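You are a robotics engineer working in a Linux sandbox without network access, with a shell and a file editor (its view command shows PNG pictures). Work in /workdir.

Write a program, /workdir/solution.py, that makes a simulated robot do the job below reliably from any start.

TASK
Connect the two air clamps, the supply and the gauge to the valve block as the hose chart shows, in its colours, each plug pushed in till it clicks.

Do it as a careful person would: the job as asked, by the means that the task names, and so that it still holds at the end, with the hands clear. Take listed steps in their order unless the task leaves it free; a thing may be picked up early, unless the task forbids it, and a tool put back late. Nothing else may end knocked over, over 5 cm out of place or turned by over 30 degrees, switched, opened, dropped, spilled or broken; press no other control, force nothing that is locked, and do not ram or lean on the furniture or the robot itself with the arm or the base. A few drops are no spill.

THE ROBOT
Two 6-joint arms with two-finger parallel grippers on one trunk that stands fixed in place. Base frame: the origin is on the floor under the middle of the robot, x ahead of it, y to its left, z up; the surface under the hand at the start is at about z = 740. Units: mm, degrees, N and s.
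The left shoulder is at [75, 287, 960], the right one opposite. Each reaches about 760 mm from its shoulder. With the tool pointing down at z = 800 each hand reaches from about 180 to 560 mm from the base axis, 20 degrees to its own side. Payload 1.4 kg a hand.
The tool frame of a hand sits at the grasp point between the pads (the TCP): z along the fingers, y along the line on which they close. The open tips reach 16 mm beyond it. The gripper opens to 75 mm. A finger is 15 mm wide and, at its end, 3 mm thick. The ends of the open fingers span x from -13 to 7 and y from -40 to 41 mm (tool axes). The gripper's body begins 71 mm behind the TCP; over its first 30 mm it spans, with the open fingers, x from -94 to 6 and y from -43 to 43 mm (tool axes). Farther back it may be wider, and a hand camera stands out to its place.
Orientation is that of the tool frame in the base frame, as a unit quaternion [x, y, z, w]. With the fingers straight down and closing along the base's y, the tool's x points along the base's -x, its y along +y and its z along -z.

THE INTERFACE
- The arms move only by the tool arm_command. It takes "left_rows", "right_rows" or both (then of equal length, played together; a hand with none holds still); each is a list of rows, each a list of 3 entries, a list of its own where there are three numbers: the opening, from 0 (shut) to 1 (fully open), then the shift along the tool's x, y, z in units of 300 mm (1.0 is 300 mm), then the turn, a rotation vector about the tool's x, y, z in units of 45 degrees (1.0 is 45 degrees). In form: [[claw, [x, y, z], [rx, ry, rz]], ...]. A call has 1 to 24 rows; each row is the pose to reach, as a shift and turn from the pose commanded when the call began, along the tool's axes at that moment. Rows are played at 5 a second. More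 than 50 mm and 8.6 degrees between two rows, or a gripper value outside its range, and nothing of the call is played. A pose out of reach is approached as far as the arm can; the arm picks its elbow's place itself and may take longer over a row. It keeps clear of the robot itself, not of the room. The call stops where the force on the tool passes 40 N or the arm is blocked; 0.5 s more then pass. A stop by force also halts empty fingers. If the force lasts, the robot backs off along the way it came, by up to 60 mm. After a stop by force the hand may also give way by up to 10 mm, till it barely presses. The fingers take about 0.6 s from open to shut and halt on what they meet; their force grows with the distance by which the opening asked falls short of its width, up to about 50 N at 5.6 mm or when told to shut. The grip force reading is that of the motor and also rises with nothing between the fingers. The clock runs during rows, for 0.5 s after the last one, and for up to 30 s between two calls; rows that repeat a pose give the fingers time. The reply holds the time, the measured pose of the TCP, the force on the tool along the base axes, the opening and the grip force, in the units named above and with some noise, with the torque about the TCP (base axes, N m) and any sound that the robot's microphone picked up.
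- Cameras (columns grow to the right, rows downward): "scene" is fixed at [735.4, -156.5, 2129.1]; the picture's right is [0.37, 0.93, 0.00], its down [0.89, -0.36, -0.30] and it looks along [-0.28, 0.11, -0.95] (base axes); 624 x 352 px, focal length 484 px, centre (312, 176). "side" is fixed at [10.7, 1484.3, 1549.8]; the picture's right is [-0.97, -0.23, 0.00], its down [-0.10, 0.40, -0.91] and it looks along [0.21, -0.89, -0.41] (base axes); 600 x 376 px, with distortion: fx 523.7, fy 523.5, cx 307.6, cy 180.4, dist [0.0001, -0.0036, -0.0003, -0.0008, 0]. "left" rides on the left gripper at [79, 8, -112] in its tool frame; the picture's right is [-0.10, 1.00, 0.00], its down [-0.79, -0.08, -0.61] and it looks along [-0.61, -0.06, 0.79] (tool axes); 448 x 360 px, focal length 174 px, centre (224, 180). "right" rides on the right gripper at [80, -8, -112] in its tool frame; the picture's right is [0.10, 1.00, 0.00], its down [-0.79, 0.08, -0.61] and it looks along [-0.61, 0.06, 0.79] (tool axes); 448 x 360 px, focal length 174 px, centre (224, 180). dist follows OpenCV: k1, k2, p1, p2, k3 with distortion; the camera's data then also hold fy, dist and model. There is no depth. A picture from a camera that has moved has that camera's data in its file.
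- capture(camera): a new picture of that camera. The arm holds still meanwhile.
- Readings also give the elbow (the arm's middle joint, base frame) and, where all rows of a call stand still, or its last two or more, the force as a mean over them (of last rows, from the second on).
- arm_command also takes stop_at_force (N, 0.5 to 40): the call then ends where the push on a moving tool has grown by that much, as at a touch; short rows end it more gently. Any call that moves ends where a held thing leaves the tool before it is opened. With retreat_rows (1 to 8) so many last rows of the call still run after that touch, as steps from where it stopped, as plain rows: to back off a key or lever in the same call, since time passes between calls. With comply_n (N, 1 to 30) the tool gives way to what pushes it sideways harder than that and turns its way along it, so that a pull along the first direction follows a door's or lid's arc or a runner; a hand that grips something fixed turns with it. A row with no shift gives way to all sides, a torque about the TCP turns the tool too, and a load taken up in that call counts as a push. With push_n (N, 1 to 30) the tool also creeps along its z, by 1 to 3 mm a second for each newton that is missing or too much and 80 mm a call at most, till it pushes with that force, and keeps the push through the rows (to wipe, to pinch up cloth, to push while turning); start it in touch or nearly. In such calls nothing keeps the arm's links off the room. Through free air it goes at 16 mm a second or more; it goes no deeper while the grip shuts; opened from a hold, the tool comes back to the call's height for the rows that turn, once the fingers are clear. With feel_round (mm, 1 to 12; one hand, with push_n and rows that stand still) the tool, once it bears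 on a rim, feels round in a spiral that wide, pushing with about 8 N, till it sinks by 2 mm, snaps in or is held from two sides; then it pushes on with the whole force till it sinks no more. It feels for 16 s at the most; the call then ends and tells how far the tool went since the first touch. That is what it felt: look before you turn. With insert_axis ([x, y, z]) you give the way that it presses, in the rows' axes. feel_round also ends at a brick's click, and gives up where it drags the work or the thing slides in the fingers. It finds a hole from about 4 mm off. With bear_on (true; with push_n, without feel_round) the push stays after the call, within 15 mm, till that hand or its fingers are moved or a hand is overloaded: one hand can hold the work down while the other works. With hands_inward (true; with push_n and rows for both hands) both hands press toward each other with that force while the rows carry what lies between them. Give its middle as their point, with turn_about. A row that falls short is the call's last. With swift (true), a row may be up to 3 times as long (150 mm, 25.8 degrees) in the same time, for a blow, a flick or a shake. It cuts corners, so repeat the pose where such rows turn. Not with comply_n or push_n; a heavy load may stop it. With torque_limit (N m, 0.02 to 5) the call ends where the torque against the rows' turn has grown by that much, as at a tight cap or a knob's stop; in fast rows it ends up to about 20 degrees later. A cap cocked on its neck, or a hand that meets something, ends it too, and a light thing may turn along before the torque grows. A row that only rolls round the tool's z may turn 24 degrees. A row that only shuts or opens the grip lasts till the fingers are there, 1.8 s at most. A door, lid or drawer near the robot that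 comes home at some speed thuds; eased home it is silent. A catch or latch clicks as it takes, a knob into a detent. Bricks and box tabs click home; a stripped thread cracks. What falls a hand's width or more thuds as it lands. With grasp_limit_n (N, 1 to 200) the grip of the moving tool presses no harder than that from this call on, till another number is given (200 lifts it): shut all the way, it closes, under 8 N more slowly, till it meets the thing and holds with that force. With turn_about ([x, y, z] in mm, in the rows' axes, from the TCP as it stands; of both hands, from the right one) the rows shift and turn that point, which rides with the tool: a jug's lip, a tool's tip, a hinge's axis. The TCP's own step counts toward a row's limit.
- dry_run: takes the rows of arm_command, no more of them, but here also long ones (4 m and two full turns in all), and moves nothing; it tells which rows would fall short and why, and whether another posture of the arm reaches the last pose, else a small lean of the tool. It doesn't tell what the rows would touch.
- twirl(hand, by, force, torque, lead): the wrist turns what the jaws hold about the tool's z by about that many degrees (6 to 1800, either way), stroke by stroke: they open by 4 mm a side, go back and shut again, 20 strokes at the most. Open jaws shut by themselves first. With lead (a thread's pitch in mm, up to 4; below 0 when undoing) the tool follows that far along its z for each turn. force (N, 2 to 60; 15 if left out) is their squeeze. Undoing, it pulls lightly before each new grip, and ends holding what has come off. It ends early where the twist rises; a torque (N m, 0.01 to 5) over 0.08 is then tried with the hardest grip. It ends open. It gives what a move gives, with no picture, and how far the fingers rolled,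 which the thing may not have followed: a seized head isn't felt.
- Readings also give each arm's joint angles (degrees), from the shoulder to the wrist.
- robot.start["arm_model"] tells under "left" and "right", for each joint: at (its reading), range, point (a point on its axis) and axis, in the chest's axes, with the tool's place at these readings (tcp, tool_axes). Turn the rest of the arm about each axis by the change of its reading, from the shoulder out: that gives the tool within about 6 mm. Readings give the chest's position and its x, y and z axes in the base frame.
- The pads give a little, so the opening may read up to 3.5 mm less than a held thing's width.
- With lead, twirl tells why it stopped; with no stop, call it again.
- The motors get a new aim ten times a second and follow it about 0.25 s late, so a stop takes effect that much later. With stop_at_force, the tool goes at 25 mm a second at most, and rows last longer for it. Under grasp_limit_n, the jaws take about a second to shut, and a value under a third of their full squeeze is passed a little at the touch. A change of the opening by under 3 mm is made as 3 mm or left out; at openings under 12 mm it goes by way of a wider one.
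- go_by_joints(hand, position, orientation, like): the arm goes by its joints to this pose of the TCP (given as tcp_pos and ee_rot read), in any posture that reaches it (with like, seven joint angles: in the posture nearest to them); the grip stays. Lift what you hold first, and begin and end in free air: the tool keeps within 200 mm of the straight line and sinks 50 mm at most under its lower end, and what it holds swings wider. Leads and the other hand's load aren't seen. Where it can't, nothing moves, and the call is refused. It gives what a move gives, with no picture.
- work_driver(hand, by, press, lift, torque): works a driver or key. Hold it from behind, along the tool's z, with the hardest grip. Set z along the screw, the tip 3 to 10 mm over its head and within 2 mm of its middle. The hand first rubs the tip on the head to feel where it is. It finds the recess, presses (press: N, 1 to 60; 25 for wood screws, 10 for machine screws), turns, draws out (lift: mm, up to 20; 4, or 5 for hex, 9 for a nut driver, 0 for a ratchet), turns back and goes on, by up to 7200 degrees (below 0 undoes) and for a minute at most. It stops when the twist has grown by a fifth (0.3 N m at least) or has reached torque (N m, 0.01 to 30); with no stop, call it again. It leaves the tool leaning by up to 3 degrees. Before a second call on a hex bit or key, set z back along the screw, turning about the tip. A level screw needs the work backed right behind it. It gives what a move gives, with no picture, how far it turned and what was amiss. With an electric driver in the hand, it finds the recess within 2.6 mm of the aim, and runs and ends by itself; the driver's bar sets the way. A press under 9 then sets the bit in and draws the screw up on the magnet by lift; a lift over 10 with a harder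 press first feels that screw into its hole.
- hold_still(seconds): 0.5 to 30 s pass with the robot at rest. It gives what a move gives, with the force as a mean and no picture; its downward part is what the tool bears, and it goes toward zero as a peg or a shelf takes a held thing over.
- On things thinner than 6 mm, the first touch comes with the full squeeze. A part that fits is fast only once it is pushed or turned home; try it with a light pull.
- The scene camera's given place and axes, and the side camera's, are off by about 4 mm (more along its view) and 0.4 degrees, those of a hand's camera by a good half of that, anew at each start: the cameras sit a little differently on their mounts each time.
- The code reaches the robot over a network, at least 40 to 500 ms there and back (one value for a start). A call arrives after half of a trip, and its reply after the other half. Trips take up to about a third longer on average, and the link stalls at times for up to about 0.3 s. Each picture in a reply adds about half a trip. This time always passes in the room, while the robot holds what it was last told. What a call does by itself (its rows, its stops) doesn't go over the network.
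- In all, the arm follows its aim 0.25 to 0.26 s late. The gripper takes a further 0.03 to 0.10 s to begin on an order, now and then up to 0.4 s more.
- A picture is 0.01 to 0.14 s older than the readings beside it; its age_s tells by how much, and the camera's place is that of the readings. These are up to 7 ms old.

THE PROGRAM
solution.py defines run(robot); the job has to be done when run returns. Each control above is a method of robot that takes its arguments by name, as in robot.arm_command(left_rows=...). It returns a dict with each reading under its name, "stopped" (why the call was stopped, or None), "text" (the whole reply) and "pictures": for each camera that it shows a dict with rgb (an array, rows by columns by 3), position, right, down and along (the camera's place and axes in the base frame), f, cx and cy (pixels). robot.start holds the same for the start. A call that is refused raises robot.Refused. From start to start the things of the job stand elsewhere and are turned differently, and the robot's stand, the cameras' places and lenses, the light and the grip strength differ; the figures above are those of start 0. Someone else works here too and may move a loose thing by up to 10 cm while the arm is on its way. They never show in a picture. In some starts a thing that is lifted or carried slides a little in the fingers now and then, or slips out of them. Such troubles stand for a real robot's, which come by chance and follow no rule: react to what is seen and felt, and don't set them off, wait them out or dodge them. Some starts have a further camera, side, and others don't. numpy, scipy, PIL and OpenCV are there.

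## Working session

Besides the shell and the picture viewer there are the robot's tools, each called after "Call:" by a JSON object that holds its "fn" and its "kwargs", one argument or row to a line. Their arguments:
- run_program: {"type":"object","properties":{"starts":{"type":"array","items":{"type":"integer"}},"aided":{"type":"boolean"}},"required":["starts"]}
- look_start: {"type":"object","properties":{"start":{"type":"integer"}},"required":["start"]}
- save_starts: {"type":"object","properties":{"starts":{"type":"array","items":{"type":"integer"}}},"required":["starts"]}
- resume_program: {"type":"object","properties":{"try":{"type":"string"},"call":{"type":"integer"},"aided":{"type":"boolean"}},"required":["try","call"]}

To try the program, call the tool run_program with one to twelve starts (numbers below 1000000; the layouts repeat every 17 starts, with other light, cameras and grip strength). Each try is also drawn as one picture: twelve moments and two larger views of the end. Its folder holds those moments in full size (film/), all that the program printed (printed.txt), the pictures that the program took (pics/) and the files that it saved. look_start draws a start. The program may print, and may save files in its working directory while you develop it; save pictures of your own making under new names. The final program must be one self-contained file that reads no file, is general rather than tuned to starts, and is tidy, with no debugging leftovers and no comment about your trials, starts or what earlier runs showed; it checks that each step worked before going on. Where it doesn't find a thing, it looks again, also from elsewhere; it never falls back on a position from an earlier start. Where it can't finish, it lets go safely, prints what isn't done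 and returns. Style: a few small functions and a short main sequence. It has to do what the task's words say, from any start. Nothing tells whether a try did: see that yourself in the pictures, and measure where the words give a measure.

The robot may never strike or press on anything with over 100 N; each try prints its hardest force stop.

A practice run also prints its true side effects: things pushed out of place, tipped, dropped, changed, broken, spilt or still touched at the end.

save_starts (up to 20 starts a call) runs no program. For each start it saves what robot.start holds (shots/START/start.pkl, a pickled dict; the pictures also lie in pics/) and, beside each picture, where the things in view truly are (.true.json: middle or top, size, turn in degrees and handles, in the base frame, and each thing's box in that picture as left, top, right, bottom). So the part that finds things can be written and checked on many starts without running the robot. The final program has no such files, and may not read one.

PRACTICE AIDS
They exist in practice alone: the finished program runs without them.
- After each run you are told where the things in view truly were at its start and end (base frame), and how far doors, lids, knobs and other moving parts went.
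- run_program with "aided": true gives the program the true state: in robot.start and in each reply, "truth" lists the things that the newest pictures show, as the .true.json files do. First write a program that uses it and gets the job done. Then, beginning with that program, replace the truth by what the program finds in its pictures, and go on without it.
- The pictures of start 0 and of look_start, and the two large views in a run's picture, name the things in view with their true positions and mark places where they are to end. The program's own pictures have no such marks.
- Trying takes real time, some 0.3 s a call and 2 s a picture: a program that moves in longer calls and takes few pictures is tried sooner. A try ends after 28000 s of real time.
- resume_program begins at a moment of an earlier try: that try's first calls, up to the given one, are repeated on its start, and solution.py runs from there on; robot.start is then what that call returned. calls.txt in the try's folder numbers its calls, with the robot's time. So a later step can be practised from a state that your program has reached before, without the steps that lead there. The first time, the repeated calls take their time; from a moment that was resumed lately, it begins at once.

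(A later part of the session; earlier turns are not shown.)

```bash
cd /workdir; grep -v "links" runs/042*/printed.txt | cut -c1-150
```

```text
[15] SURVEY left pic 4 [] t18
        yellow [-138  406] y33 s0.88 -> 0 e0.00 c0.79
        yellow [-105  337] y41 s0.83 -> 3 e0.00 c1.00
        blue [-76 251] y-4 s0.80 -> 1 e0.00 c0.00
        blue [-77 159] y-2 s0.88 -> 5 e0.00 c2.25
        red [-118  117] y4 s0.92 -> 2 e0.00 c0.00
        red [-111   25] y5 s0.62 -> 4 e0.95 c0.95
        blue [-148    3] y39 s0.86 -> 7 e0.33 c1.33
        red [-35   1] y-8 s0.79 -> 6 e0.00 c1.00
        red [-40 -96] y-8 s0.79 -> 10 e0.19 c1.19
        blue [ -87 -160] y9 s0.48 -> 9 e0.62 c1.62
[18] CONNECT red [-118  117] y4 s0.92 -> 2
[20]    wob 19 [-1.6  2.2 -1.3]
[21]    again red [-117  120] y4 s0.96 [ 1.5  3.3  0.0] pic 7
[22]    wob 15 [-1.9 -0.5  2.4]
[23]   pick () True [-132.3  118.8  758.7] [ 0.1 -0.0  3.9] w13.3 t31
[24]   carry [-64.0 201.0 789.3] 789 err [-5.3 -5.0  1.2] w 13.3
[25]    wob 19 [-2.9 -0.4 -2.0]
[26]   held [ 18.1   0.3 -11.8] [-0.0  0.8 -0.1] w 13.3 ports [0, 2, 3, 4, 5, 6, 7] pic 8
[27]    push 12 0 [ 5.2 -0.8 -1.8] [ 0.1  0.2 -0.1]
[28]    push 24 2 [ 6.7  0.5 -0.5] [ 0.2 -0.3  0.4]
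[29]    push 12 13 [13.7  0.0 -2.1] [ 0.2 -0.4  0.3]
[30]    ! ['heard: snap', 'row 10 (left hand): the arm was blocked']
[30]    push 22 33 [ 20.4   1.2   0.1] [-0.4 -2.4  0.8]
[30]  insert 2 True
[38] SURVEY left pic 9 [2] t62
        yellow [-137  406] y33 s0.85 -> 0 e0.00 c0.79
        yellow [-104  337] y42 s0.84 -> 3 e0.00 c0.00
        blue [-75 251] y-4 s0.76 -> 1 e0.00 c0.00
        blue [-76 159] y-2 s0.88 -> 5 e0.00 c2.05
        red [-106   28] y-38 s0.48 -> 4 e0.10 c0.10
        red [-35   1] y-7 s0.82 -> 6 e0.00 c1.00
        blue [-148   -1] y35 s0.90 -> 7 e0.10 c1.10
        red [-40 -96] y-8 s0.78 -> 10 e0.24 c1.24
        blue [ -87 -159] y9 s0.46 -> 9 e0.95 c1.95
[41] CONNECT red [-106   28] y-38 s0.48 -> 4
[43]    wob 19 [ 5.5  1.4  0.9]
[44]    again red [-105   28] y-39 s0.87 [ 0.9  0.7  0.4] pic 12
[45]    wob 15 [-0.8  3.2  1.8]
[46]   pick () True [-115.6   38.0  759.1] [ -0.1   0.0 -38.5] w13.3 t75
[47]   carry [-64.0  69.0 789.3] 789 err [-4.1 -3.5  5.7] w 13.3
[48]    wob 19 [-2.0  2.7 -4.0]
[49]   held [ 20.0  -0.0 -11.4] [-0.0 -0.3 -0.7] w 13.3 ports [1, 4, 6, 7, 8, 9] pic 13
[50]    push 12 0 [ 4.4 -2.5  1.0] [-0.2 -0.1 -0.2]
[51]    push 24 2 [ 6.7 -0.8  3.7] [-0.3 -0.6  0.4]
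[52]    push 12 13 [ 9.8 -0.3  3.1] [ 0.2 -0.2  0.1]
[53]    ! ['row 13 (left hand): the arm was blocked']
[53]    push 22 33 [ 15.4   0.7   5.3] [-0.5 -1.4  0.8]
[54]    push 9 0 [ 6.4 -4.3  0.9] [-2.3 -4.9  2.0]
[55]    wob 19 [23.2 -5.2  7.7]
[56]   held [ 17.8   0.3 -11.3] [-0.0 13.8 -0.7] w 13.3 ports [1, 3, 5, 6, 7, 8] pic 14
[57]    push 12 0 [-13.7  12.3  -8.3] [ 3.0  4.0 -0.3]
[58]    push 24 2 [-18.2   3.8  12.1] [ 1.4  1.3  0.4]
[59]    push 12 13 [-10.0   6.2  10.5] [ 1.0  1.4  0.7]
[60]    push 9 0 [-58.8  12.0  -2.3] [ 3.0  4.2 -0.8]
[61]    wob 19 [-20.5  10.0  -6.6]
[62]   held [ 17.7   0.5 -12.0] [ 0.0 11.0 -0.8] w 13.3 ports [1, 4, 6, 7, 8, 9] pic 15
[63]    push 12 0 [ 1.9  1.2 -4.8] [ 0.8  0.5  0.4]
[64]    push 24 2 [ 2.1  2.9  2.8] [ 0.3  0.2  0.1]
[65]    push 12 13 [ 2.3  3.4 -1.2] [ 0.9  0.7 -0.2]
[66]    push 9 0 [-25.5   2.6  -6.3] [ 0.8  0.5  0.1]
[67]    wob 19 [-1.2  1.0  1.4]
[68]   held [ 18.7   0.2 -11.9] [ 0.0  7.1 -0.3] w 13.3 ports [1, 4, 6, 7, 8, 9] pic 16
[69]    push 12 0 [ 3.8  0.8 -3.1] [ 0.2  0.4  0.2]
[70]    push 24 2 [ 5.0 -1.7  1.5] [-0.5  0.1  0.1]
[71]    push 12 13 [11.4 -2.5  0.2] [-0.4 -0.1  0.1]
[72]    ! ['row 13 (left hand): the arm was blocked']
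[72]    push 22 33 [16.1 -1.3  1.5] [-1.3 -0.8  1.0]
[73]    ! ['row 13 (left hand): the arm was blocked']
[73]    push 22 35 [16.5 -0.5  1.8] [-1.3 -1.6  0.2]
[74]    ! ['row 14 (left hand): the arm was blocked']
[74]    push 24 37 [16.7 -0.5  2.1] [-1.7 -1.2  0.7]
[75]    push 9 0 [ 4.7 -5.6  1.2] [-2.8 -4.2  1.2]
[75]  insert 4 False
[76]   carry [-109.0   69.0  757.5] 789 err [  9.8  11.5  11.0] w 13.3
[84] SURVEY left pic 17 [2] t178
        yellow [-137  406] y33 s0.88 -> 0 e0.00 c0.78
        yellow [-104  337] y42 s0.81 -> 3 e0.00 c0.23
        blue [-76 251] y-4 s0.77 -> 1 e0.00 c0.00
        blue [-77 159] y-2 s0.91 -> 5 e0.00 c1.05
        red [-70  71] y-25 s0.80 -> 4 e0.00 c0.00
        blue [-148   -1] y34 s0.95 -> 7 e0.10 c1.10
        red [-35  -2] y-9 s0.79 -> 6 e0.00 c1.00
        red [-40 -96] y-9 s0.78 -> 10 e0.24 c1.24
        blue [ -88 -159] y6 s0.43 -> 9 e0.43 c1.43
[87] CONNECT red [-70  71] y-25 s0.80 -> 4
[89]    wob 19 [ 4.0  7.4 -0.4]
[90]    again red [-69  70] y-25 s1.00 [ 1.0  0.1 -0.0] pic 20
[91]    wob 15 [-1.4  0.1  1.8]
[92]   pick () True [-81.2  76.0 758.2] [  0.0   0.0 -25.5] w13.3 t191
[93]   carry [-64.0  69.0 789.3] 789 err [-1.3 -5.7  7.6] w 13.3
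[94]    wob 19 [ 1.0 -2.2  1.6]
[95]   held [ 17.7   0.2 -12.0] [-0.0 -0.1 -1.0] w 13.3 ports [1, 3, 4, 6, 7, 8, 9] pic 21
[96]    push 12 0 [ 6.8 -0.9  0.8] [-0.4 -0.4  0.2]
[97]    push 24 2 [ 8.9  1.4  0.4] [-0.2 -0.0  0.3]
[98]    push 12 13 [15.6  0.9 -0.9] [ 0.1 -0.3  0.1]
[99]    ! ['heard: snap', 'row 13 (left hand): the arm was blocked']
[99]    push 22 33 [22.5  2.2 -0.8] [-0.6 -1.9  0.8]
[99]  insert 4 True
[107] SURVEY left pic 22 [2, 4] t222
        yellow [-137  406] y33 s0.83 -> 0 e0.00 c0.82
        yellow [-104  338] y41 s0.88 -> 3 e0.00 c0.00
        blue [-75 251] y-4 s0.76 -> 1 e0.00 c0.00
        blue [-77 160] y-2 s0.95 -> 5 e0.00 c1.04
        blue [-148   -2] y34 s0.92 -> 7 e0.10 c1.10
        red [-35  -2] y-9 s0.80 -> 6 e0.00 c1.00
        red [-40 -95] y-9 s0.79 -> 10 e0.19 c1.19
        blue [ -88 -159] y7 s0.45 -> 9 e0.48 c1.48
[110] CONNECT blue [-75 251] y-4 s0.76 -> 1
[112]    wob 19 [ 2.2  4.6  2.8]
[113]    again blue [-75 252] y-4 s0.98 [ 0.4  0.4  0.0] pic 25
[114]    wob 15 [-5.0  0.2  1.6]
[115]   pick () True [-93.2 252.2 758.1] [ 0.0  0.6 -4.3] w13.3 t235
[116]   carry [-64.0 245.0 789.3] 789 err [ 0.4 -2.5  2.3] w 13.3
[117]    wob 19 [-0.5 -0.9 -0.2]
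[118]   held [ 21.2  -0.3 -11.4] [-0.0 -1.2 -1.0] w 13.3 ports [0, 1, 3, 5, 6] pic 26
[119]    push 12 0 [ 5.7 -1.6 -2.1] [-0.2 -0.3  0.1]
[120]    push 24 2 [ 8.2 -0.8 -1.5] [ 0.3 -0.3  0.6]
[121]    push 12 13 [14.3 -1.0 -2.7] [-0.0 -0.5  0.3]
[122]    ! ['heard: snap', 'row 10 (left hand): the arm was blocked']
[122]    push 22 33 [ 21.4   0.2   0.1] [-0.4 -2.8  0.7]
[122]  insert 1 True
[130] SURVEY left pic 27 [1, 2, 4] t265
        yellow [-135  408] y51 s0.92 -> 0 e0.00 c0.26
        yellow [-47 332] y52 s0.36 -> 3 e0.43 c1.43
        blue [-27 140] y-3 s0.75 -> 5 e0.00 c1.00
        blue [-148   -2] y34 s0.97 -> 7 e0.10 c1.10
        red [-35  -2] y-9 s0.77 -> 6 e0.00 c1.00
        red [-40 -96] y-8 s0.78 -> 10 e0.24 c1.24
        blue [ -89 -158] y7 s0.46 -> 9 e0.86 c1.86
[133] CONNECT yellow [-135  408] y51 s0.92 -> 0
[135]    wob 19 [ 1.7 -0.1 -0.0]
[136]    again yellow [-135  410] y51 s0.95 [ 1.4  1.0  0.5] pic 30
[137]    ! ['row 15 (left hand): the force on the tool passed its limit at 40 N (the readings are from after the stop)']
[137]    wob 15 [-0.5 -1.2  2.3]
[138]   pick () True [-145.5  398.5  758.7] [  0.6   0.1  50.5] w13.3 t279
[139]   carry [-64.0 349.0 789.3] 789 err [-0.6  5.3 -1.4] w 13.3
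[140]    wob 19 [-2.1  0.2 -1.9]
[141]   held [ 17.9  -0.4 -12.7] [-0.0 -0.0 -0.2] w 13.3 ports [0, 3] pic 31
[142]    push 12 0 [ 6.7  0.3 -2.2] [-0.1 -0.1  0.1]
[143]    push 24 2 [ 8.8 -0.0 -1.7] [ 0.4 -0.4  0.4]
[144]    push 12 13 [15.1 -0.5 -3.0] [ 0.1 -0.5  0.1]
[145]    ! ['heard: snap', 'row 10 (left hand): the arm was blocked']
[145]    push 22 33 [22.1  0.5 -1.4] [ 0.1 -2.9  0.1]
[145]  insert 0 True
[153] SURVEY left pic 32 [0, 1, 2, 4] t311
        blue [-38 142] y-16 s0.76 -> 5 e0.00 c1.00
        blue [-148   -1] y35 s0.91 -> 7 e0.10 c1.10
        red [-35  -2] y-9 s0.76 -> 6 e0.00 c1.00
        red [-40 -95] y-8 s0.77 -> 10 e0.24 c1.24
        blue [ -88 -159] y7 s0.55 -> 9 e0.86 c1.86
[157] SHIFT red [-35  -2] y-9 s0.76 (5,)
[161]    wob 19 [ 6.1 -0.4  3.9]
[162]    again red [-34  -1] y-9 s1.00 [ 1.0  0.7 -0.3] pic 35
[163]    wob 15 [-3.9 -0.3  1.3]
[164]   pick (0, 30.0) True [-51.3  -0.0 757.8] [ 0.3  0.2 -8.8] w13.3 t324
[165]   carry [-94.0  -9.9 757.5] 768 err [ 5.9  1.8  0.7] w 13.3
[173] SURVEY left pic 36 [0, 1, 2, 4] t336
        blue [-37 142] y-17 s0.78 -> 5 e0.00 c0.13
        red [-69  -8] y-7 s0.91 -> 6 e0.00 c1.00
        blue [-178  -12] y42 s0.69 -> 7 e0.05 c1.05
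        red [-57 -88] y-1 s0.84 -> 10 e0.24 c1.24
        blue [ -89 -159] y8 s0.59 -> 9 e0.86 c1.86
[176] CONNECT blue [-37 142] y-17 s0.78 -> 5
[178]    wob 19 [-3.2  1.3 -3.1]
[179]    again blue [-37 142] y-16 s0.98 [ 0.6  0.5 -0.2] pic 39
[180]    wob 15 [-2.7 -0.1  1.5]
[181]   pick () True [-52.3 145.9 757.9] [  0.2   0.4 -15.7] w13.7 t349
[182]   carry [-64.0  25.0 789.3] 831 err [-4.2  6.9  3.9] w 13.7
[183]    wob 19 [-2.5  4.2 -2.8]
[184]   held [ 15.5   0.5 -10.5] [-0.0  0.7 -2.3] w 13.7 ports [3, 5, 7, 8, 9, 10] pic 40
[185]    push 12 0 [ 1.9 -4.4  1.5] [-0.2  0.2 -0.5]
[186]    push 24 2 [18.4 -3.5 16.4] [-1.2 -3.1  1.1]
[187]    push 12 13 [18.1 -2.9 14.6] [-1.2 -2.8  0.7]
[188]    push 9 0 [-23.7   1.2  -4.7] [ 0.3  0.1 -0.0]
[189]    wob 19 [ 2.0 -1.4  2.5]
[190]   held [ 17.6   0.2 -11.0] [-0.0 -0.5 -1.9] w 13.3 ports [3, 5, 7, 8, 9, 10] pic 41
[191]    push 12 0 [ 4.8 -1.5  0.3] [-0.3  0.0 -0.0]
[192]    push 24 2 [ 12.3   9.2   5.9] [ 1.9 -1.2  1.6]
[193]    push 12 13 [ 15.7   9.0   6.2] [ 1.9 -1.5  0.7]
[194]    push 9 0 [-24.3   4.8 -12.4] [ 1.1  0.9  0.2]
[195]    wob 19 [ 0.7 -0.6 -0.6]
[196]   held [ 17.5   0.1 -11.4] [-0.0  2.4 -2.0] w 13.3 ports [3, 5, 7, 8, 9, 10] pic 42
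[197]    push 12 0 [ 4.6 -2.0  0.6] [-0.1 -0.2 -0.2]
[198]    push 24 2 [ 6.6  2.4  1.6] [ 0.8 -0.0  0.4]
[199]    push 12 13 [ 12.1   2.5   0.1] [ 0.8 -0.3  0.2]
[200]    ! ['row 13 (left hand): the arm was blocked']
[200]    push 22 33 [ 16.4   4.4   1.2] [ 0.2 -1.1  0.9]
[201]    ! ['row 13 (left hand): the arm was blocked']
[201]    push 22 35 [ 17.5   5.3   1.3] [ 0.0 -1.6  0.1]
[202]    ! ['row 14 (left hand): the arm was blocked']
[202]    push 24 37 [ 18.0   5.6   1.4] [-0.6 -1.7  0.6]
[203]    push 9 0 [-16.9  11.4 -11.1] [ 2.4  0.4  0.6]
[204]    wob 19 [ 5.4 10.2 -0.9]
[205]   held [ 15.1   0.7 -11.4] [ 0.0  8.0 -1.2] w 13.3 ports [3, 6, 7, 8, 9] pic 43
[206]    push 12 0 [ 4.4 -0.3 -2.2] [ 0.3  0.0  0.2]
[207]    push 24 2 [ 5.0 -0.7  1.9] [ 0.5 -0.1  0.0]
[208]    push 12 13 [10.7 -0.9  0.7] [ 0.3 -0.4 -0.0]
[209]    ! ['row 13 (left hand): the arm was blocked']
[209]    push 22 33 [ 16.0   0.6   2.3] [-0.5 -1.1  1.2]
[210]    ! ['row 13 (left hand): the arm was blocked']
[210]    push 22 35 [ 17.4   1.2   1.7] [-0.8 -2.0  0.3]
[211]    ! ['heard: snap', 'row 14 (left hand): the arm was blocked']
[211]    push 24 37 [ 19.3   1.5   2.1] [-1.3 -1.8  0.9]
[211]  insert 5 True
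[219] SURVEY left pic 44 [0, 1, 2, 4, 5] t455
        red [-68  -8] y-7 s0.91 -> 6 e0.00 c1.00
        blue [-178  -11] y42 s0.70 -> 7 e0.10 c1.10
        red [-57 -88] y-0 s0.87 -> 10 e0.24 c1.24
        blue [ -88 -158] y9 s0.42 -> 9 e0.43 c1.43
[223] SHIFT blue [-178  -11] y42 s0.70 (6,)
[227]    wob 19 [ 8.4  5.5 -3.4]
[228]    again blue [-176   -4] y42 s0.89 [ 5.8  4.7  2.4] pic 47
[229]    ! ["left hand out of reach, approached as far as the arm can: row 1 (row 1: the arm would meet the robot's body; short by 4.0 mm and 1"]
[229]    wob 15 [ 0.0 -5.7 34.5]
[229]   pick (0, 30.0) False [-186.5  -18.8  790.8] [ 1.0 -1.0 43.3] w25.5 t465
[237] SURVEY left pic 48 [0, 1, 2, 4, 5] t474
        yellow [-22 286] y54 s0.45 -> 3 e2.74 c2.74
        red [-69  -7] y-7 s0.86 -> 6 e0.00 c0.84
        blue [-181  -11] y43 s0.79 -> 7 e0.75 c1.75
        red [-57 -88] y-1 s0.81 -> 10 e0.24 c1.24
        blue [ -88 -158] y9 s0.69 -> 9 e0.86 c1.86
[240] CONNECT red [-69  -7] y-7 s0.86 -> 6
[242]    wob 19 [-5.9  0.6  0.8]
[243]    again red [-68  -6] y-7 s1.00 [ 1.0  1.2  0.3] pic 51
[244]    wob 15 [-2.1  0.4  2.2]
[245]   pick () True [-83.0  -4.9 758.8] [-0.1  0.4 -6.7] w13.3 t487
[246]   carry [-64.0 -19.0 789.3] 789 err [-1.3 -4.7  5.6] w 13.3
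[247]    wob 19 [ 0.6 -0.9  1.1]
[248]   held [ 17.7   0.2 -11.4] [-0.0 -0.1 -0.3] w 13.3 ports [3, 6, 8, 9, 10] pic 52
[249]    push 12 0 [ 4.3 -2.4  1.6] [-0.6 -0.1 -0.1]
[250]    push 24 2 [ 13.2   9.7   2.7] [ 1.7 -1.2  1.4]
[251]    push 12 13 [ 15.1  10.1   1.9] [ 1.8 -1.2  0.6]
[252]    push 9 0 [-24.0   5.1 -14.0] [ 1.2  0.7  0.1]
[253]    wob 19 [-0.4  1.0 -1.6]
[254]   held None w 13.7 ports [3, 6, 8, 9, 10] pic 53
[254]  insert 6 False
[255]   carry [-109.0  -19.0  757.5] 789 err [ 6.7 -4.3 14.7] w 13.3
[263] SURVEY left pic 54 [0, 1, 2, 4, 5] t524
        yellow [-22 287] y55 s0.32 -> 3 e3.02 c3.02
        red [-73  -9] y0 s0.89 -> 6 e0.00 c0.00
        blue [-155  -57] y24 s0.90 -> 7 e0.00 c0.88
        red [-54 -90] y8 s0.82 -> 10 e0.43 c1.43
        blue [ -92 -157] y16 s0.55 -> 9 e1.00 c2.00
[266] CONNECT red [-73  -9] y0 s0.89 -> 6
[268]    wob 19 [ 1.1 -1.8  2.4]
[269]    again red [-72  -8] y-0 s0.95 [ 0.9  1.7  0.1] pic 57
[270]    wob 15 [-3.9  0.8  2.0]
[271]   pick () True [-89.7  -7.3 758.4] [ 0.3  0.4 -0.0] w13.3 t537
[272]   carry [-64.0 -19.0 789.3] 789 err [ 1.1 -1.7  5.4] w 13.3
[273]    wob 19 [-2.7  3.7 -3.4]
[274]   held [ 19.2   0.2 -11.4] [ 0.0  0.4 -0.2] w 13.3 ports [3, 6, 8, 9, 10] pic 58
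[275]    push 12 0 [ 4.6 -6.2  3.0] [-0.7 -0.4 -0.3]
[276]    push 24 2 [ 16.4   7.4   8.6] [ 1.8 -1.4  1.4]
[277]    push 12 13 [ 16.0   8.0   6.5] [ 2.0 -1.4  0.7]
[278]    push 9 0 [-24.3   2.3 -13.7] [ 1.1  0.4 -0.0]
[279]    wob 19 [ 1.5 -1.3  0.6]
[280]   held [ 18.4   0.6 -11.6] [ 0.0  6.9 -0.5] w 13.3 ports [3, 6, 8, 9, 10] pic 59
[281]    push 12 0 [ 3.7 -2.7  0.1] [-0.3 -0.1 -0.0]
[282]    push 24 2 [  9.5  10.1   3.9] [ 2.2 -0.7  1.4]
[283]    push 12 13 [ 14.5  10.0   4.1] [ 2.0 -1.3  0.9]
[284]    push 9 0 [-24.6   2.0 -11.7] [ 0.8  0.4 -0.1]
[285]    wob 19 [-0.1 -1.4  3.0]
[286]   held None w 13.3 ports [3, 6, 8, 9, 10] pic 60
[286]  insert 6 False
[287]   carry [-109.0  -19.0  757.5] 789 err [ 4.5 -3.4 12.4] w 13.3
[295] SURVEY left pic 61 [0, 1, 2, 4, 5] t593
        yellow [-22 286] y54 s0.37 -> 3 e3.12 c3.12
        red [-78 -14] y2 s0.95 -> 6 e0.00 c0.00
        blue [-145  -63] y21 s0.90 -> 7 e0.33 c1.33
        red [-55 -87] y13 s0.82 -> 10 e0.48 c1.48
        blue [ -91 -158] y18 s0.46 -> 9 e0.67 c1.67
[298] CONNECT red [-78 -14] y2 s0.95 -> 6
[300]    wob 19 [ 0.9 -2.0  0.9]
[301]    again red [-77 -12] y1 s0.96 [ 1.2  1.9  0.2] pic 64
[302]    wob 15 [-2.4  1.6  1.8]
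[303]   pick () True [-92.6 -10.9 758.3] [ 0.3  0.2  1.3] w13.3 t606
[304]   carry [-64.0 -19.0 789.3] 789 err [-0.7  0.0  4.5] w 13.3
[305]    wob 19 [-0.4  0.8 -1.3]
[306]   held [ 18.1   0.4 -11.9] [ 0.0  0.7  0.1] w 13.3 ports [3, 6, 8, 9, 10] pic 65
[307]    push 12 0 [ 6.0 -1.4  0.8] [-0.3 -0.5 -0.0]
[308]    push 24 2 [11.4  9.4 -3.0] [ 2.2 -0.7  1.3]
[309]    push 12 13 [17.2 10.4 -3.3] [ 2.2 -1.0  0.6]
[310]    push 9 0 [-24.3   6.4 -17.6] [ 1.7  0.9 -0.0]
[311]    wob 19 [-0.1  0.8 -0.9]
[312]   held None w 13.3 ports [3, 6, 8, 9, 10] pic 66
[312]  insert 6 False
[313]   carry [-109.0  -19.0  757.5] 789 err [ 4.6 -2.3 13.1] w 13.3
[321] SURVEY left pic 67 [0, 1, 2, 4, 5] t643
        yellow [-23 286] y54 s0.42 -> 3 e2.88 c2.88
        red [-81  -5] y7 s0.95 -> 6 e0.00 c0.00
        blue [-140  -65] y21 s0.90 -> 7 e0.33 c1.25
        red [-55 -89] y11 s0.84 -> 10 e0.43 c1.43
        blue [ -90 -158] y18 s0.45 -> 9 e0.67 c1.67
[324] CONNECT red [-81  -5] y7 s0.95 -> 6
[326]    wob 19 [-1.0  0.9 -2.0]
[327]    again red [-80  -4] y7 s0.98 [ 1.3  1.5  0.4] pic 70
[328]    wob 15 [-1.3  0.4  3.6]
[329]   pick () True [-94.5  -4.8 760.0] [-0.0  0.1  6.6] w13.3 t657
[330]   carry [-64.0 -19.0 789.3] 789 err [ 0.1 -3.9  7.2] w 13.3
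[331]    wob 19 [-0.4  0.1 -0.4]
[332]   held [ 16.3   0.3 -12.5] [-0.0  0.8  0.0] w 13.3 ports [3, 6, 8, 9, 10] pic 71
[333]    push 12 0 [ 4.3 -3.7  2.4] [-0.4 -0.0 -0.1]
[334]    push 24 2 [ 13.6  10.2   2.4] [ 2.0 -1.7  1.4]
[335]    push 12 13 [ 15.4  10.8   1.4] [ 2.2 -1.5  0.7]
[336]    push 9 0 [-23.3   5.3 -12.2] [ 1.3  0.4  0.1]
[337]    wob 19 [ 1.4 -0.5  1.5]
[338]   held [ 15.7   0.2 -13.7] [ 0.0 11.4 -0.3] w 13.3 ports [3, 6, 8, 9, 10] pic 72
[339]    push 12 0 [ 2.7  1.0 -3.1] [ 0.6  0.4  0.3]
[340]    push 24 2 [ 7.9  8.9  0.8] [ 2.3 -0.2  1.3]
[341]    push 12 13 [ 14.1   9.7   0.6] [ 1.8 -0.8  1.1]
[342]    push 9 0 [-26.7   5.4 -12.0] [ 1.3  0.7 -0.0]
[343]    wob 19 [-0.9  2.2  0.7]
[344]   held None w 13.3 ports [3, 6, 8, 9, 10] pic 73
[344]  insert 6 False
[345]   carry [-109.0  -19.0  757.5] 789 err [ 4.4 -5.6 14.2] w 13.3
[353] SURVEY left pic 74 [0, 1, 2, 4, 5] t714
        yellow [-22 287] y54 s0.50 -> 3 e2.88 c2.88
        red [-77 -11] y3 s0.89 -> 6 e0.00 c0.00
        blue [-136  -68] y19 s0.90 -> 7 e0.33 c1.33
        red [-53 -86] y13 s0.88 -> 10 e0.52 c1.52
        blue [ -91 -157] y16 s0.57 -> 9 e0.95 c1.95
[356] CONNECT red [-77 -11] y3 s0.89 -> 6
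[358]    wob 19 [-0.1 -2.5  0.3]
[359]    again red [-76 -10] y3 s0.96 [ 1.4  1.8  0.2] pic 77
[360]    wob 15 [-1.0  1.1  2.5]
[361]   pick () True [-90.7  -9.4 758.7] [ 0.2  0.2  3.6] w13.3 t727
[362]   carry [-64.0 -19.0 789.3] 789 err [-0.1 -2.8  7.1] w 13.3
[363]    wob 19 [-0.2  0.9  0.9]
[364]   held [ 17.6  -0.1 -12.6] [-0.0 -0.2  0.1] w 13.3 ports [3, 6, 8, 9, 10] pic 78
[365]    push 12 0 [ 6.2 -3.3  0.8] [-0.4 -0.6  0.2]
[366]    push 24 2 [ 13.0   9.9   2.1] [ 2.3 -1.0  1.2]
[367]    push 12 13 [ 17.0  10.0   1.7] [ 2.0 -1.4  0.8]
[368]    push 9 0 [-22.4   5.5 -17.4] [ 1.5  0.6  0.0]
[369]    wob 19 [-0.2  0.1 -1.8]
[370]   held [ 15.9  -0.0 -12.5] [-0.0 10.8  0.0] w 13.3 ports [3, 6, 8, 9, 10] pic 79
[371]    push 12 0 [ 3.8 -2.6 -1.4] [ 0.0  0.3  0.3]
[372]    push 24 2 [  9.2  10.1   0.5] [ 2.0 -0.0  1.5]
[373]    push 12 13 [ 14.9   9.8   1.2] [ 1.9 -0.7  1.1]
[374]    push 9 0 [-24.7   3.6 -14.1] [ 1.2  0.7  0.2]
[375]    wob 19 [ 0.8 -1.0  1.1]
[376]   held None w 13.3 ports [3, 6, 8, 9, 10] pic 80
[376]  insert 6 False
[377]   carry [-109.0  -19.0  757.5] 789 err [ 3.5 -0.5 14.2] w 13.3
[385] SURVEY left pic 81 [0, 1, 2, 4, 5] t784
        red [-79  -8] y5 s0.89 -> 6 e0.00 c0.00
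        blue [-131  -69] y20 s0.90 -> 7 e0.33 c1.33
        red [-53 -80] y15 s0.84 -> 10 e0.52 c1.52
        blue [ -90 -158] y20 s0.45 -> 9 e1.00 c2.00
[388] CONNECT red [-79  -8] y5 s0.89 -> 6
[390]    wob 19 [-3.5  2.8 -4.0]
[391]    again red [-77  -6] y4 s1.00 [ 1.7  1.8 -0.1] pic 84
[392]    wob 15 [ 0.3 -2.9  6.3]
[393]   pick () True [-90.1  -9.8 762.7] [-0.6 -0.3  4.2] w13.3 t798
[394]   carry [-64.0 -19.0 789.3] 789 err [ 3.4 -4.6 11.2] w 13.3
[395]    wob 19 [ 2.0 -2.8  4.7]
[396]   held [ 11.4  -0.0 -14.2] [-0.0  2.2 -1.2] w 13.3 ports [3, 6, 8, 9, 10] pic 85
[397]    push 12 0 [ 3.2  0.8 -1.6] [ 0.3  0.5 -0.2]
[398]    push 24 2 [ 4.5  0.0  0.6] [ 0.7  0.4 -0.1]
[399]    push 12 13 [ 9.8  0.2 -0.5] [ 0.1 -0.1 -0.1]
[400]    ! ['heard: snap', 'row 13 (left hand): the arm was blocked']
[400]    push 22 33 [ 17.3   1.8   1.1] [-0.7 -1.5  0.7]
[400]  insert 6 True
[408] SURVEY left pic 86 [0, 1, 2, 4, 5, 6] t830
        blue [-110  -59] y21 s0.92 -> 7 e0.38 c0.38
        red [ -34 -114] y4 s0.78 -> 10 e0.48 c1.48
        blue [ -90 -158] y20 s0.47 -> 9 e0.57 c1.57
[414] SURVEY left pic 89 [0, 1, 2, 4, 5, 6] t838
        blue [-110  -58] y20 s0.93 -> 7 e0.00 c0.00
        red [ -35 -113] y5 s0.81 -> 10 e0.24 c1.24
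        blue [ -91 -157] y17 s0.81 -> 9 e0.57 c1.57
[420] SURVEY left pic 92 [0, 1, 2, 4, 5, 6] t847
        yellow [-20 286] y57 s0.72 -> 3 e2.12 c2.12
        blue [-110  -60] y22 s0.57 -> 7 e0.57 c0.57
        red [ -34 -114] y5 s0.58 -> 10 e0.67 c1.67
        blue [ -92 -160] y17 s0.46 -> 9 e0.86 c1.86
[424] SHIFT yellow [-20 286] y57 s0.72 (3,)
[428]    wob 19 [-0.8  8.2  2.0]
[429]    again None None pic 95
[429]   pick (0, 30.0) False [-33.1 276.9 797.7] [ 0.6 -0.8 58.2] w26.6 t856
[437] SURVEY left pic 96 [0, 1, 2, 4, 5, 6] t866
        yellow [-22 286] y54 s0.38 -> 3 e3.77 c3.77
        blue [-110  -59] y21 s0.92 -> 7 e0.33 c0.33
        red [ -34 -114] y4 s0.76 -> 10 e0.48 c1.48
        blue [ -90 -158] y18 s0.50 -> 9 e0.90 c1.90
[441] SHIFT yellow [-22 286] y54 s0.38 (3,)
[445]    wob 19 [ 0.7 -1.8  2.1]
[446]    again None None pic 99
[446]   pick (-42, 30.0) False [-58.0 233.5 797.4] [-0.2 -0.4 54.0] w26.6 t876
[454] SURVEY left pic 100 [0, 1, 2, 4, 5, 6] t886
        yellow [-23 286] y54 s0.33 -> 3 e3.63 c3.63
        blue [-110  -59] y21 s0.93 -> 7 e0.38 c0.38
        red [ -34 -114] y4 s0.80 -> 10 e0.48 c1.48
        blue [ -90 -158] y17 s0.49 -> 9 e0.76 c1.76
[458] SHIFT yellow [-23 286] y54 s0.33 (3,)
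[462]    wob 19 [-3.5 -5.9  6.1]
[463]    again None None pic 103
[463]   pick (-20, 30.0) False [-50.3 247.9 801.3] [-0.3  0.9 53.8] w26.3 t896
[471] SURVEY left pic 104 [0, 1, 2, 4, 5, 6] t906
        blue [-110  -59] y21 s0.91 -> 7 e0.38 c0.38
        red [ -34 -115] y5 s0.78 -> 10 e0.52 c1.52
        blue [ -90 -157] y19 s0.50 -> 9 e0.81 c1.81
[477] SURVEY left pic 107 [0, 1, 2, 4, 5, 6] t914
        blue [-110  -58] y19 s0.95 -> 7 e0.00 c0.00
        red [ -34 -113] y4 s0.85 -> 10 e0.24 c1.24
        blue [ -91 -157] y17 s0.83 -> 9 e0.57 c1.57
[483] SURVEY left pic 110 [0, 1, 2, 4, 5, 6] t922
        yellow [-21 286] y56 s0.69 -> 3 e2.82 c2.82
        blue [-111  -60] y22 s0.58 -> 7 e0.71 c0.71
        red [ -37 -115] y3 s0.40 -> 10 e0.38 c1.38
        blue [ -92 -158] y19 s0.47 -> 9 e0.86 c1.86
[487] SHIFT yellow [-21 286] y56 s0.69 (3,)
[491]    wob 19 [ 0.2  7.5 -0.5]
[492]    again None None pic 113
[492]   pick (-42, 30.0) False [-56.8 242.2 795.5] [ 1.8 -0.4 56.3] w26.3 t932
[500] SURVEY left pic 114 [0, 1, 2, 4, 5, 6] t942
        yellow [-21 286] y53 s0.43 -> 3 e3.77 c3.77
        blue [-110  -59] y21 s0.92 -> 7 e0.38 c0.38
        red [ -34 -115] y5 s0.76 -> 10 e0.52 c1.52
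        blue [ -91 -157] y17 s0.51 -> 9 e1.00 c2.00
[504] SHIFT yellow [-21 286] y53 s0.43 (3,)
[508]    wob 19 [-1.9 -7.8  3.7]
[509]    again None None pic 117
[509]   pick (-20, 30.0) False [-47.3 246.0 798.8] [-1.0  1.1 52.8] w26.3 t951
[517] SURVEY left pic 118 [0, 1, 2, 4, 5, 6] t962
        blue [-110  -59] y21 s0.91 -> 7 e0.48 c0.48
        red [ -34 -115] y5 s0.80 -> 10 e0.52 c1.52
        blue [ -90 -158] y17 s0.52 -> 9 e0.81 c1.81
[523] SURVEY left pic 121 [0, 1, 2, 4, 5, 6] t970
        blue [-110  -58] y18 s0.96 -> 7 e0.00 c0.00
        red [ -35 -113] y3 s0.89 -> 10 e0.24 c1.24
        blue [ -91 -158] y16 s0.86 -> 9 e0.57 c1.57
[529] SURVEY left pic 124 [0, 1, 2, 4, 5, 6] t978
        yellow [-18 285] y58 s0.67 -> 3 e3.06 c3.06
        blue [-109  -59] y21 s0.58 -> 7 e0.71 c0.71
        red [ -34 -114] y2 s0.40 -> 10 e0.43 c1.43
        blue [ -90 -158] y19 s0.49 -> 9 e0.90 c1.90
[532] CONNECT yellow [-18 285] y58 s0.67 -> 3
[534]    wob 19 [  3.8   6.8 -11.2]
[535]    again None None pic 127
[535]   pick () False [-26.2 274.4 784.3] [ 0.3 -1.1 59.1] w26.6 t988
[543] SURVEY left pic 128 [0, 1, 2, 4, 5, 6] t998
        yellow [-20 287] y53 s0.31 -> 3 e4.47 c4.47
        blue [-110  -59] y21 s0.89 -> 7 e0.38 c0.38
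        red [ -34 -115] y4 s0.78 -> 10 e0.48 c1.48
        blue [ -90 -158] y19 s0.49 -> 9 e1.00 c2.00
[547] SHIFT yellow [-20 287] y53 s0.31 (3,)
[551]    wob 19 [-6.2 -5.9  4.7]
[552]    again None None pic 131
[552]   pick (-20, 30.0) False [-51.2 248.6 799.8] [  0.1   1.4  51.5] w26.3 t1007
[560] SURVEY left pic 132 [0, 1, 2, 4, 5, 6] t1017
        blue [-110  -59] y21 s0.90 -> 7 e0.38 c0.38
        red [ -34 -115] y6 s0.80 -> 10 e0.57 c1.57
        blue [ -91 -156] y17 s0.52 -> 9 e0.81 c1.81
[566] SURVEY left pic 135 [0, 1, 2, 4, 5, 6] t1026
        blue [-110  -58] y19 s0.95 -> 7 e0.00 c0.00
        red [ -35 -113] y3 s0.80 -> 10 e0.24 c1.24
        blue [ -91 -157] y16 s0.82 -> 9 e0.57 c1.57
[572] SURVEY left pic 138 [0, 1, 2, 4, 5, 6] t1034
        yellow [-17 284] y53 s0.78 -> 3 e3.76 c3.76
        blue [-110  -59] y22 s0.56 -> 7 e0.71 c0.71
        red [ -37 -113] y4 s0.40 -> 10 e0.43 c1.43
        blue [ -92 -158] y19 s0.48 -> 9 e0.86 c1.86
[576] SHIFT yellow [-17 284] y53 s0.78 (3,)
[580]    wob 19 [-1.2  7.2 -0.0]
[581]    again None None pic 141
[581]   pick (-42, 30.0) False [-56.4 241.4 795.7] [ 1.0 -0.3 53.5] w26.3 t1043
[589] SURVEY left pic 142 [0, 1, 2, 4, 5, 6] t1053
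        yellow [-17 284] y51 s0.37 -> 3 e4.33 c4.33
        blue [-110  -59] y21 s0.92 -> 7 e0.38 c0.38
        red [ -34 -114] y6 s0.79 -> 10 e0.52 c1.52
        blue [ -91 -156] y21 s0.49 -> 9 e1.00 c2.00
[593] SHIFT yellow [-17 284] y51 s0.37 (3,)
[597]    wob 19 [ 7.2 -1.9 -3.3]
[598]    again None None pic 145
[598]   pick (0, 30.0) False [-23.0 266.1 792.4] [-0.8 -1.5 52.2] w26.6 t1062
[606] SURVEY left pic 146 [0, 1, 2, 4, 5, 6] t1072
        yellow [-17 285] y51 s0.33 -> 3 e4.93 c4.93
        blue [-110  -59] y22 s0.91 -> 7 e0.38 c0.38
        red [ -34 -114] y5 s0.76 -> 10 e0.48 c1.48
        blue [ -91 -157] y18 s0.48 -> 9 e1.00 c2.00
[610] SHIFT yellow [-17 285] y51 s0.33 (3,)
[614]    wob 19 [-8.2 -4.7  4.1]
[615]    again None None pic 149
[615]   pick (-20, 30.0) False [-50.6 248.2 799.7] [  0.4   1.6  49.7] w26.3 t1081
[623] SURVEY left pic 150 [0, 1, 2, 4, 5, 6] t1091
        blue [-110  -59] y21 s0.94 -> 7 e0.38 c0.38
        red [ -34 -114] y5 s0.81 -> 10 e0.52 c1.52
        blue [ -90 -157] y19 s0.53 -> 9 e0.81 c1.81
[629] SURVEY left pic 153 [0, 1, 2, 4, 5, 6] t1100
        blue [-110  -58] y18 s0.93 -> 7 e0.00 c0.00
        red [ -35 -113] y3 s0.83 -> 10 e0.24 c1.24
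        blue [ -91 -157] y17 s0.83 -> 9 e0.57 c1.57
[635] SURVEY left pic 156 [0, 1, 2, 4, 5, 6] t1108
        yellow [-17 283] y52 s0.78 -> 3 e4.50 c4.50
        blue [-110  -58] y22 s0.57 -> 7 e0.71 c0.71
        red [ -36 -113] y3 s0.40 -> 10 e0.43 c1.43
        blue [ -92 -157] y17 s0.50 -> 9 e0.86 c1.86
[638] CONNECT yellow [-17 283] y52 s0.78 -> 3
[640]    wob 19 [ 8.3  4.7 -4.5]
[641]    again None None pic 159
[641]   pick () False [-21.8 271.6 791.8] [-0.3 -1.7 52.9] w26.6 t1117
[649] SURVEY left pic 160 [0, 1, 2, 4, 5, 6] t1127
        blue [-110  -58] y21 s0.93 -> 7 e0.38 c0.38
        red [ -34 -114] y4 s0.79 -> 10 e0.48 c1.48
        blue [ -94 -159] y20 s0.49 -> 9 e0.57 c1.47
[655] SURVEY left pic 163 [0, 1, 2, 4, 5, 6] t1136
        blue [-110  -58] y19 s0.93 -> 7 e0.00 c0.00
        red [ -35 -113] y3 s0.79 -> 10 e0.19 c1.19
        blue [ -91 -157] y17 s0.81 -> 9 e0.57 c1.57
[661] SURVEY left pic 166 [0, 1, 2, 4, 5, 6] t1144
        yellow [-16 283] y51 s0.76 -> 3 e5.11 c5.11
        blue [-110  -59] y22 s0.54 -> 7 e1.38 c1.38
        red [ -34 -114] y8 s0.72 -> 10 e0.57 c1.57
        blue [ -92 -158] y18 s0.44 -> 9 e0.86 c1.86
[665] SHIFT yellow [-16 283] y51 s0.76 (3,)
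[669]    wob 19 [ 0.7  0.1  1.8]
[670]    again None None pic 169
[670]   pick (-42, 30.0) False [-55.2 234.0 797.9] [-0.1  0.0 51.5] w26.6 t1153
[678] SURVEY left pic 170 [0, 1, 2, 4, 5, 6] t1163
        blue [-110  -59] y21 s0.90 -> 7 e0.38 c0.38
        red [ -34 -114] y5 s0.72 -> 10 e0.48 c1.48
        blue [ -91 -157] y20 s0.49 -> 9 e1.00 c2.00
[684] SURVEY left pic 173 [0, 1, 2, 4, 5, 6] t1172
        blue [-110  -58] y19 s0.96 -> 7 e0.00 c0.00
        red [ -35 -113] y4 s0.78 -> 10 e0.19 c1.19
        blue [ -91 -157] y16 s0.83 -> 9 e0.57 c1.57
[690] SURVEY left pic 176 [0, 1, 2, 4, 5, 6] t1180
        yellow [-19 285] y54 s0.74 -> 3 e5.01 c5.01
        blue [-110  -58] y22 s0.54 -> 7 e1.52 c1.52
        red [ -34 -114] y6 s0.71 -> 10 e0.48 c1.48
        blue [ -92 -157] y18 s0.47 -> 9 e0.86 c1.86
[693] CONNECT yellow [-19 285] y54 s0.74 -> 3
[695]    wob 19 [-2.0  0.4 -1.4]
[696]    again None None pic 179
[696]   pick () False [-33.6 268.7 794.7] [  0.4   0.0  54.0] w26.6 t1189
[704] SURVEY left pic 180 [0, 1, 2, 4, 5, 6] t1199
        yellow [-20 287] y53 s0.40 -> 3 e6.67 c6.67
        blue [-110  -59] y21 s0.91 -> 7 e0.38 c0.38
        red [ -34 -114] y5 s0.78 -> 10 e0.52 c1.52
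        blue [ -91 -157] y19 s0.50 -> 9 e1.00 c2.00
[708] SHIFT yellow [-20 287] y53 s0.40 (3,)
[712]    wob 19 [-7.6 -5.1  3.3]
[713]    again None None pic 183
[713]   pick (-20, 30.0) False [-52.6 249.4 798.4] [  0.2   1.9  52.3] w26.3 t1208
Not done: no yellow plug has clicked into valve 1.
Not done: no blue plug has clicked into valve 5.
Not done: no white plug has clicked into valve 6.
Not done: no blue plug has clicked into B HOLD.
Not done: no red plug has clicked into B FREE.
Not done: no white plug has clicked into GAUGE IN.
FILLED [0, 1, 2, 4, 5, 6] cpu 116
```

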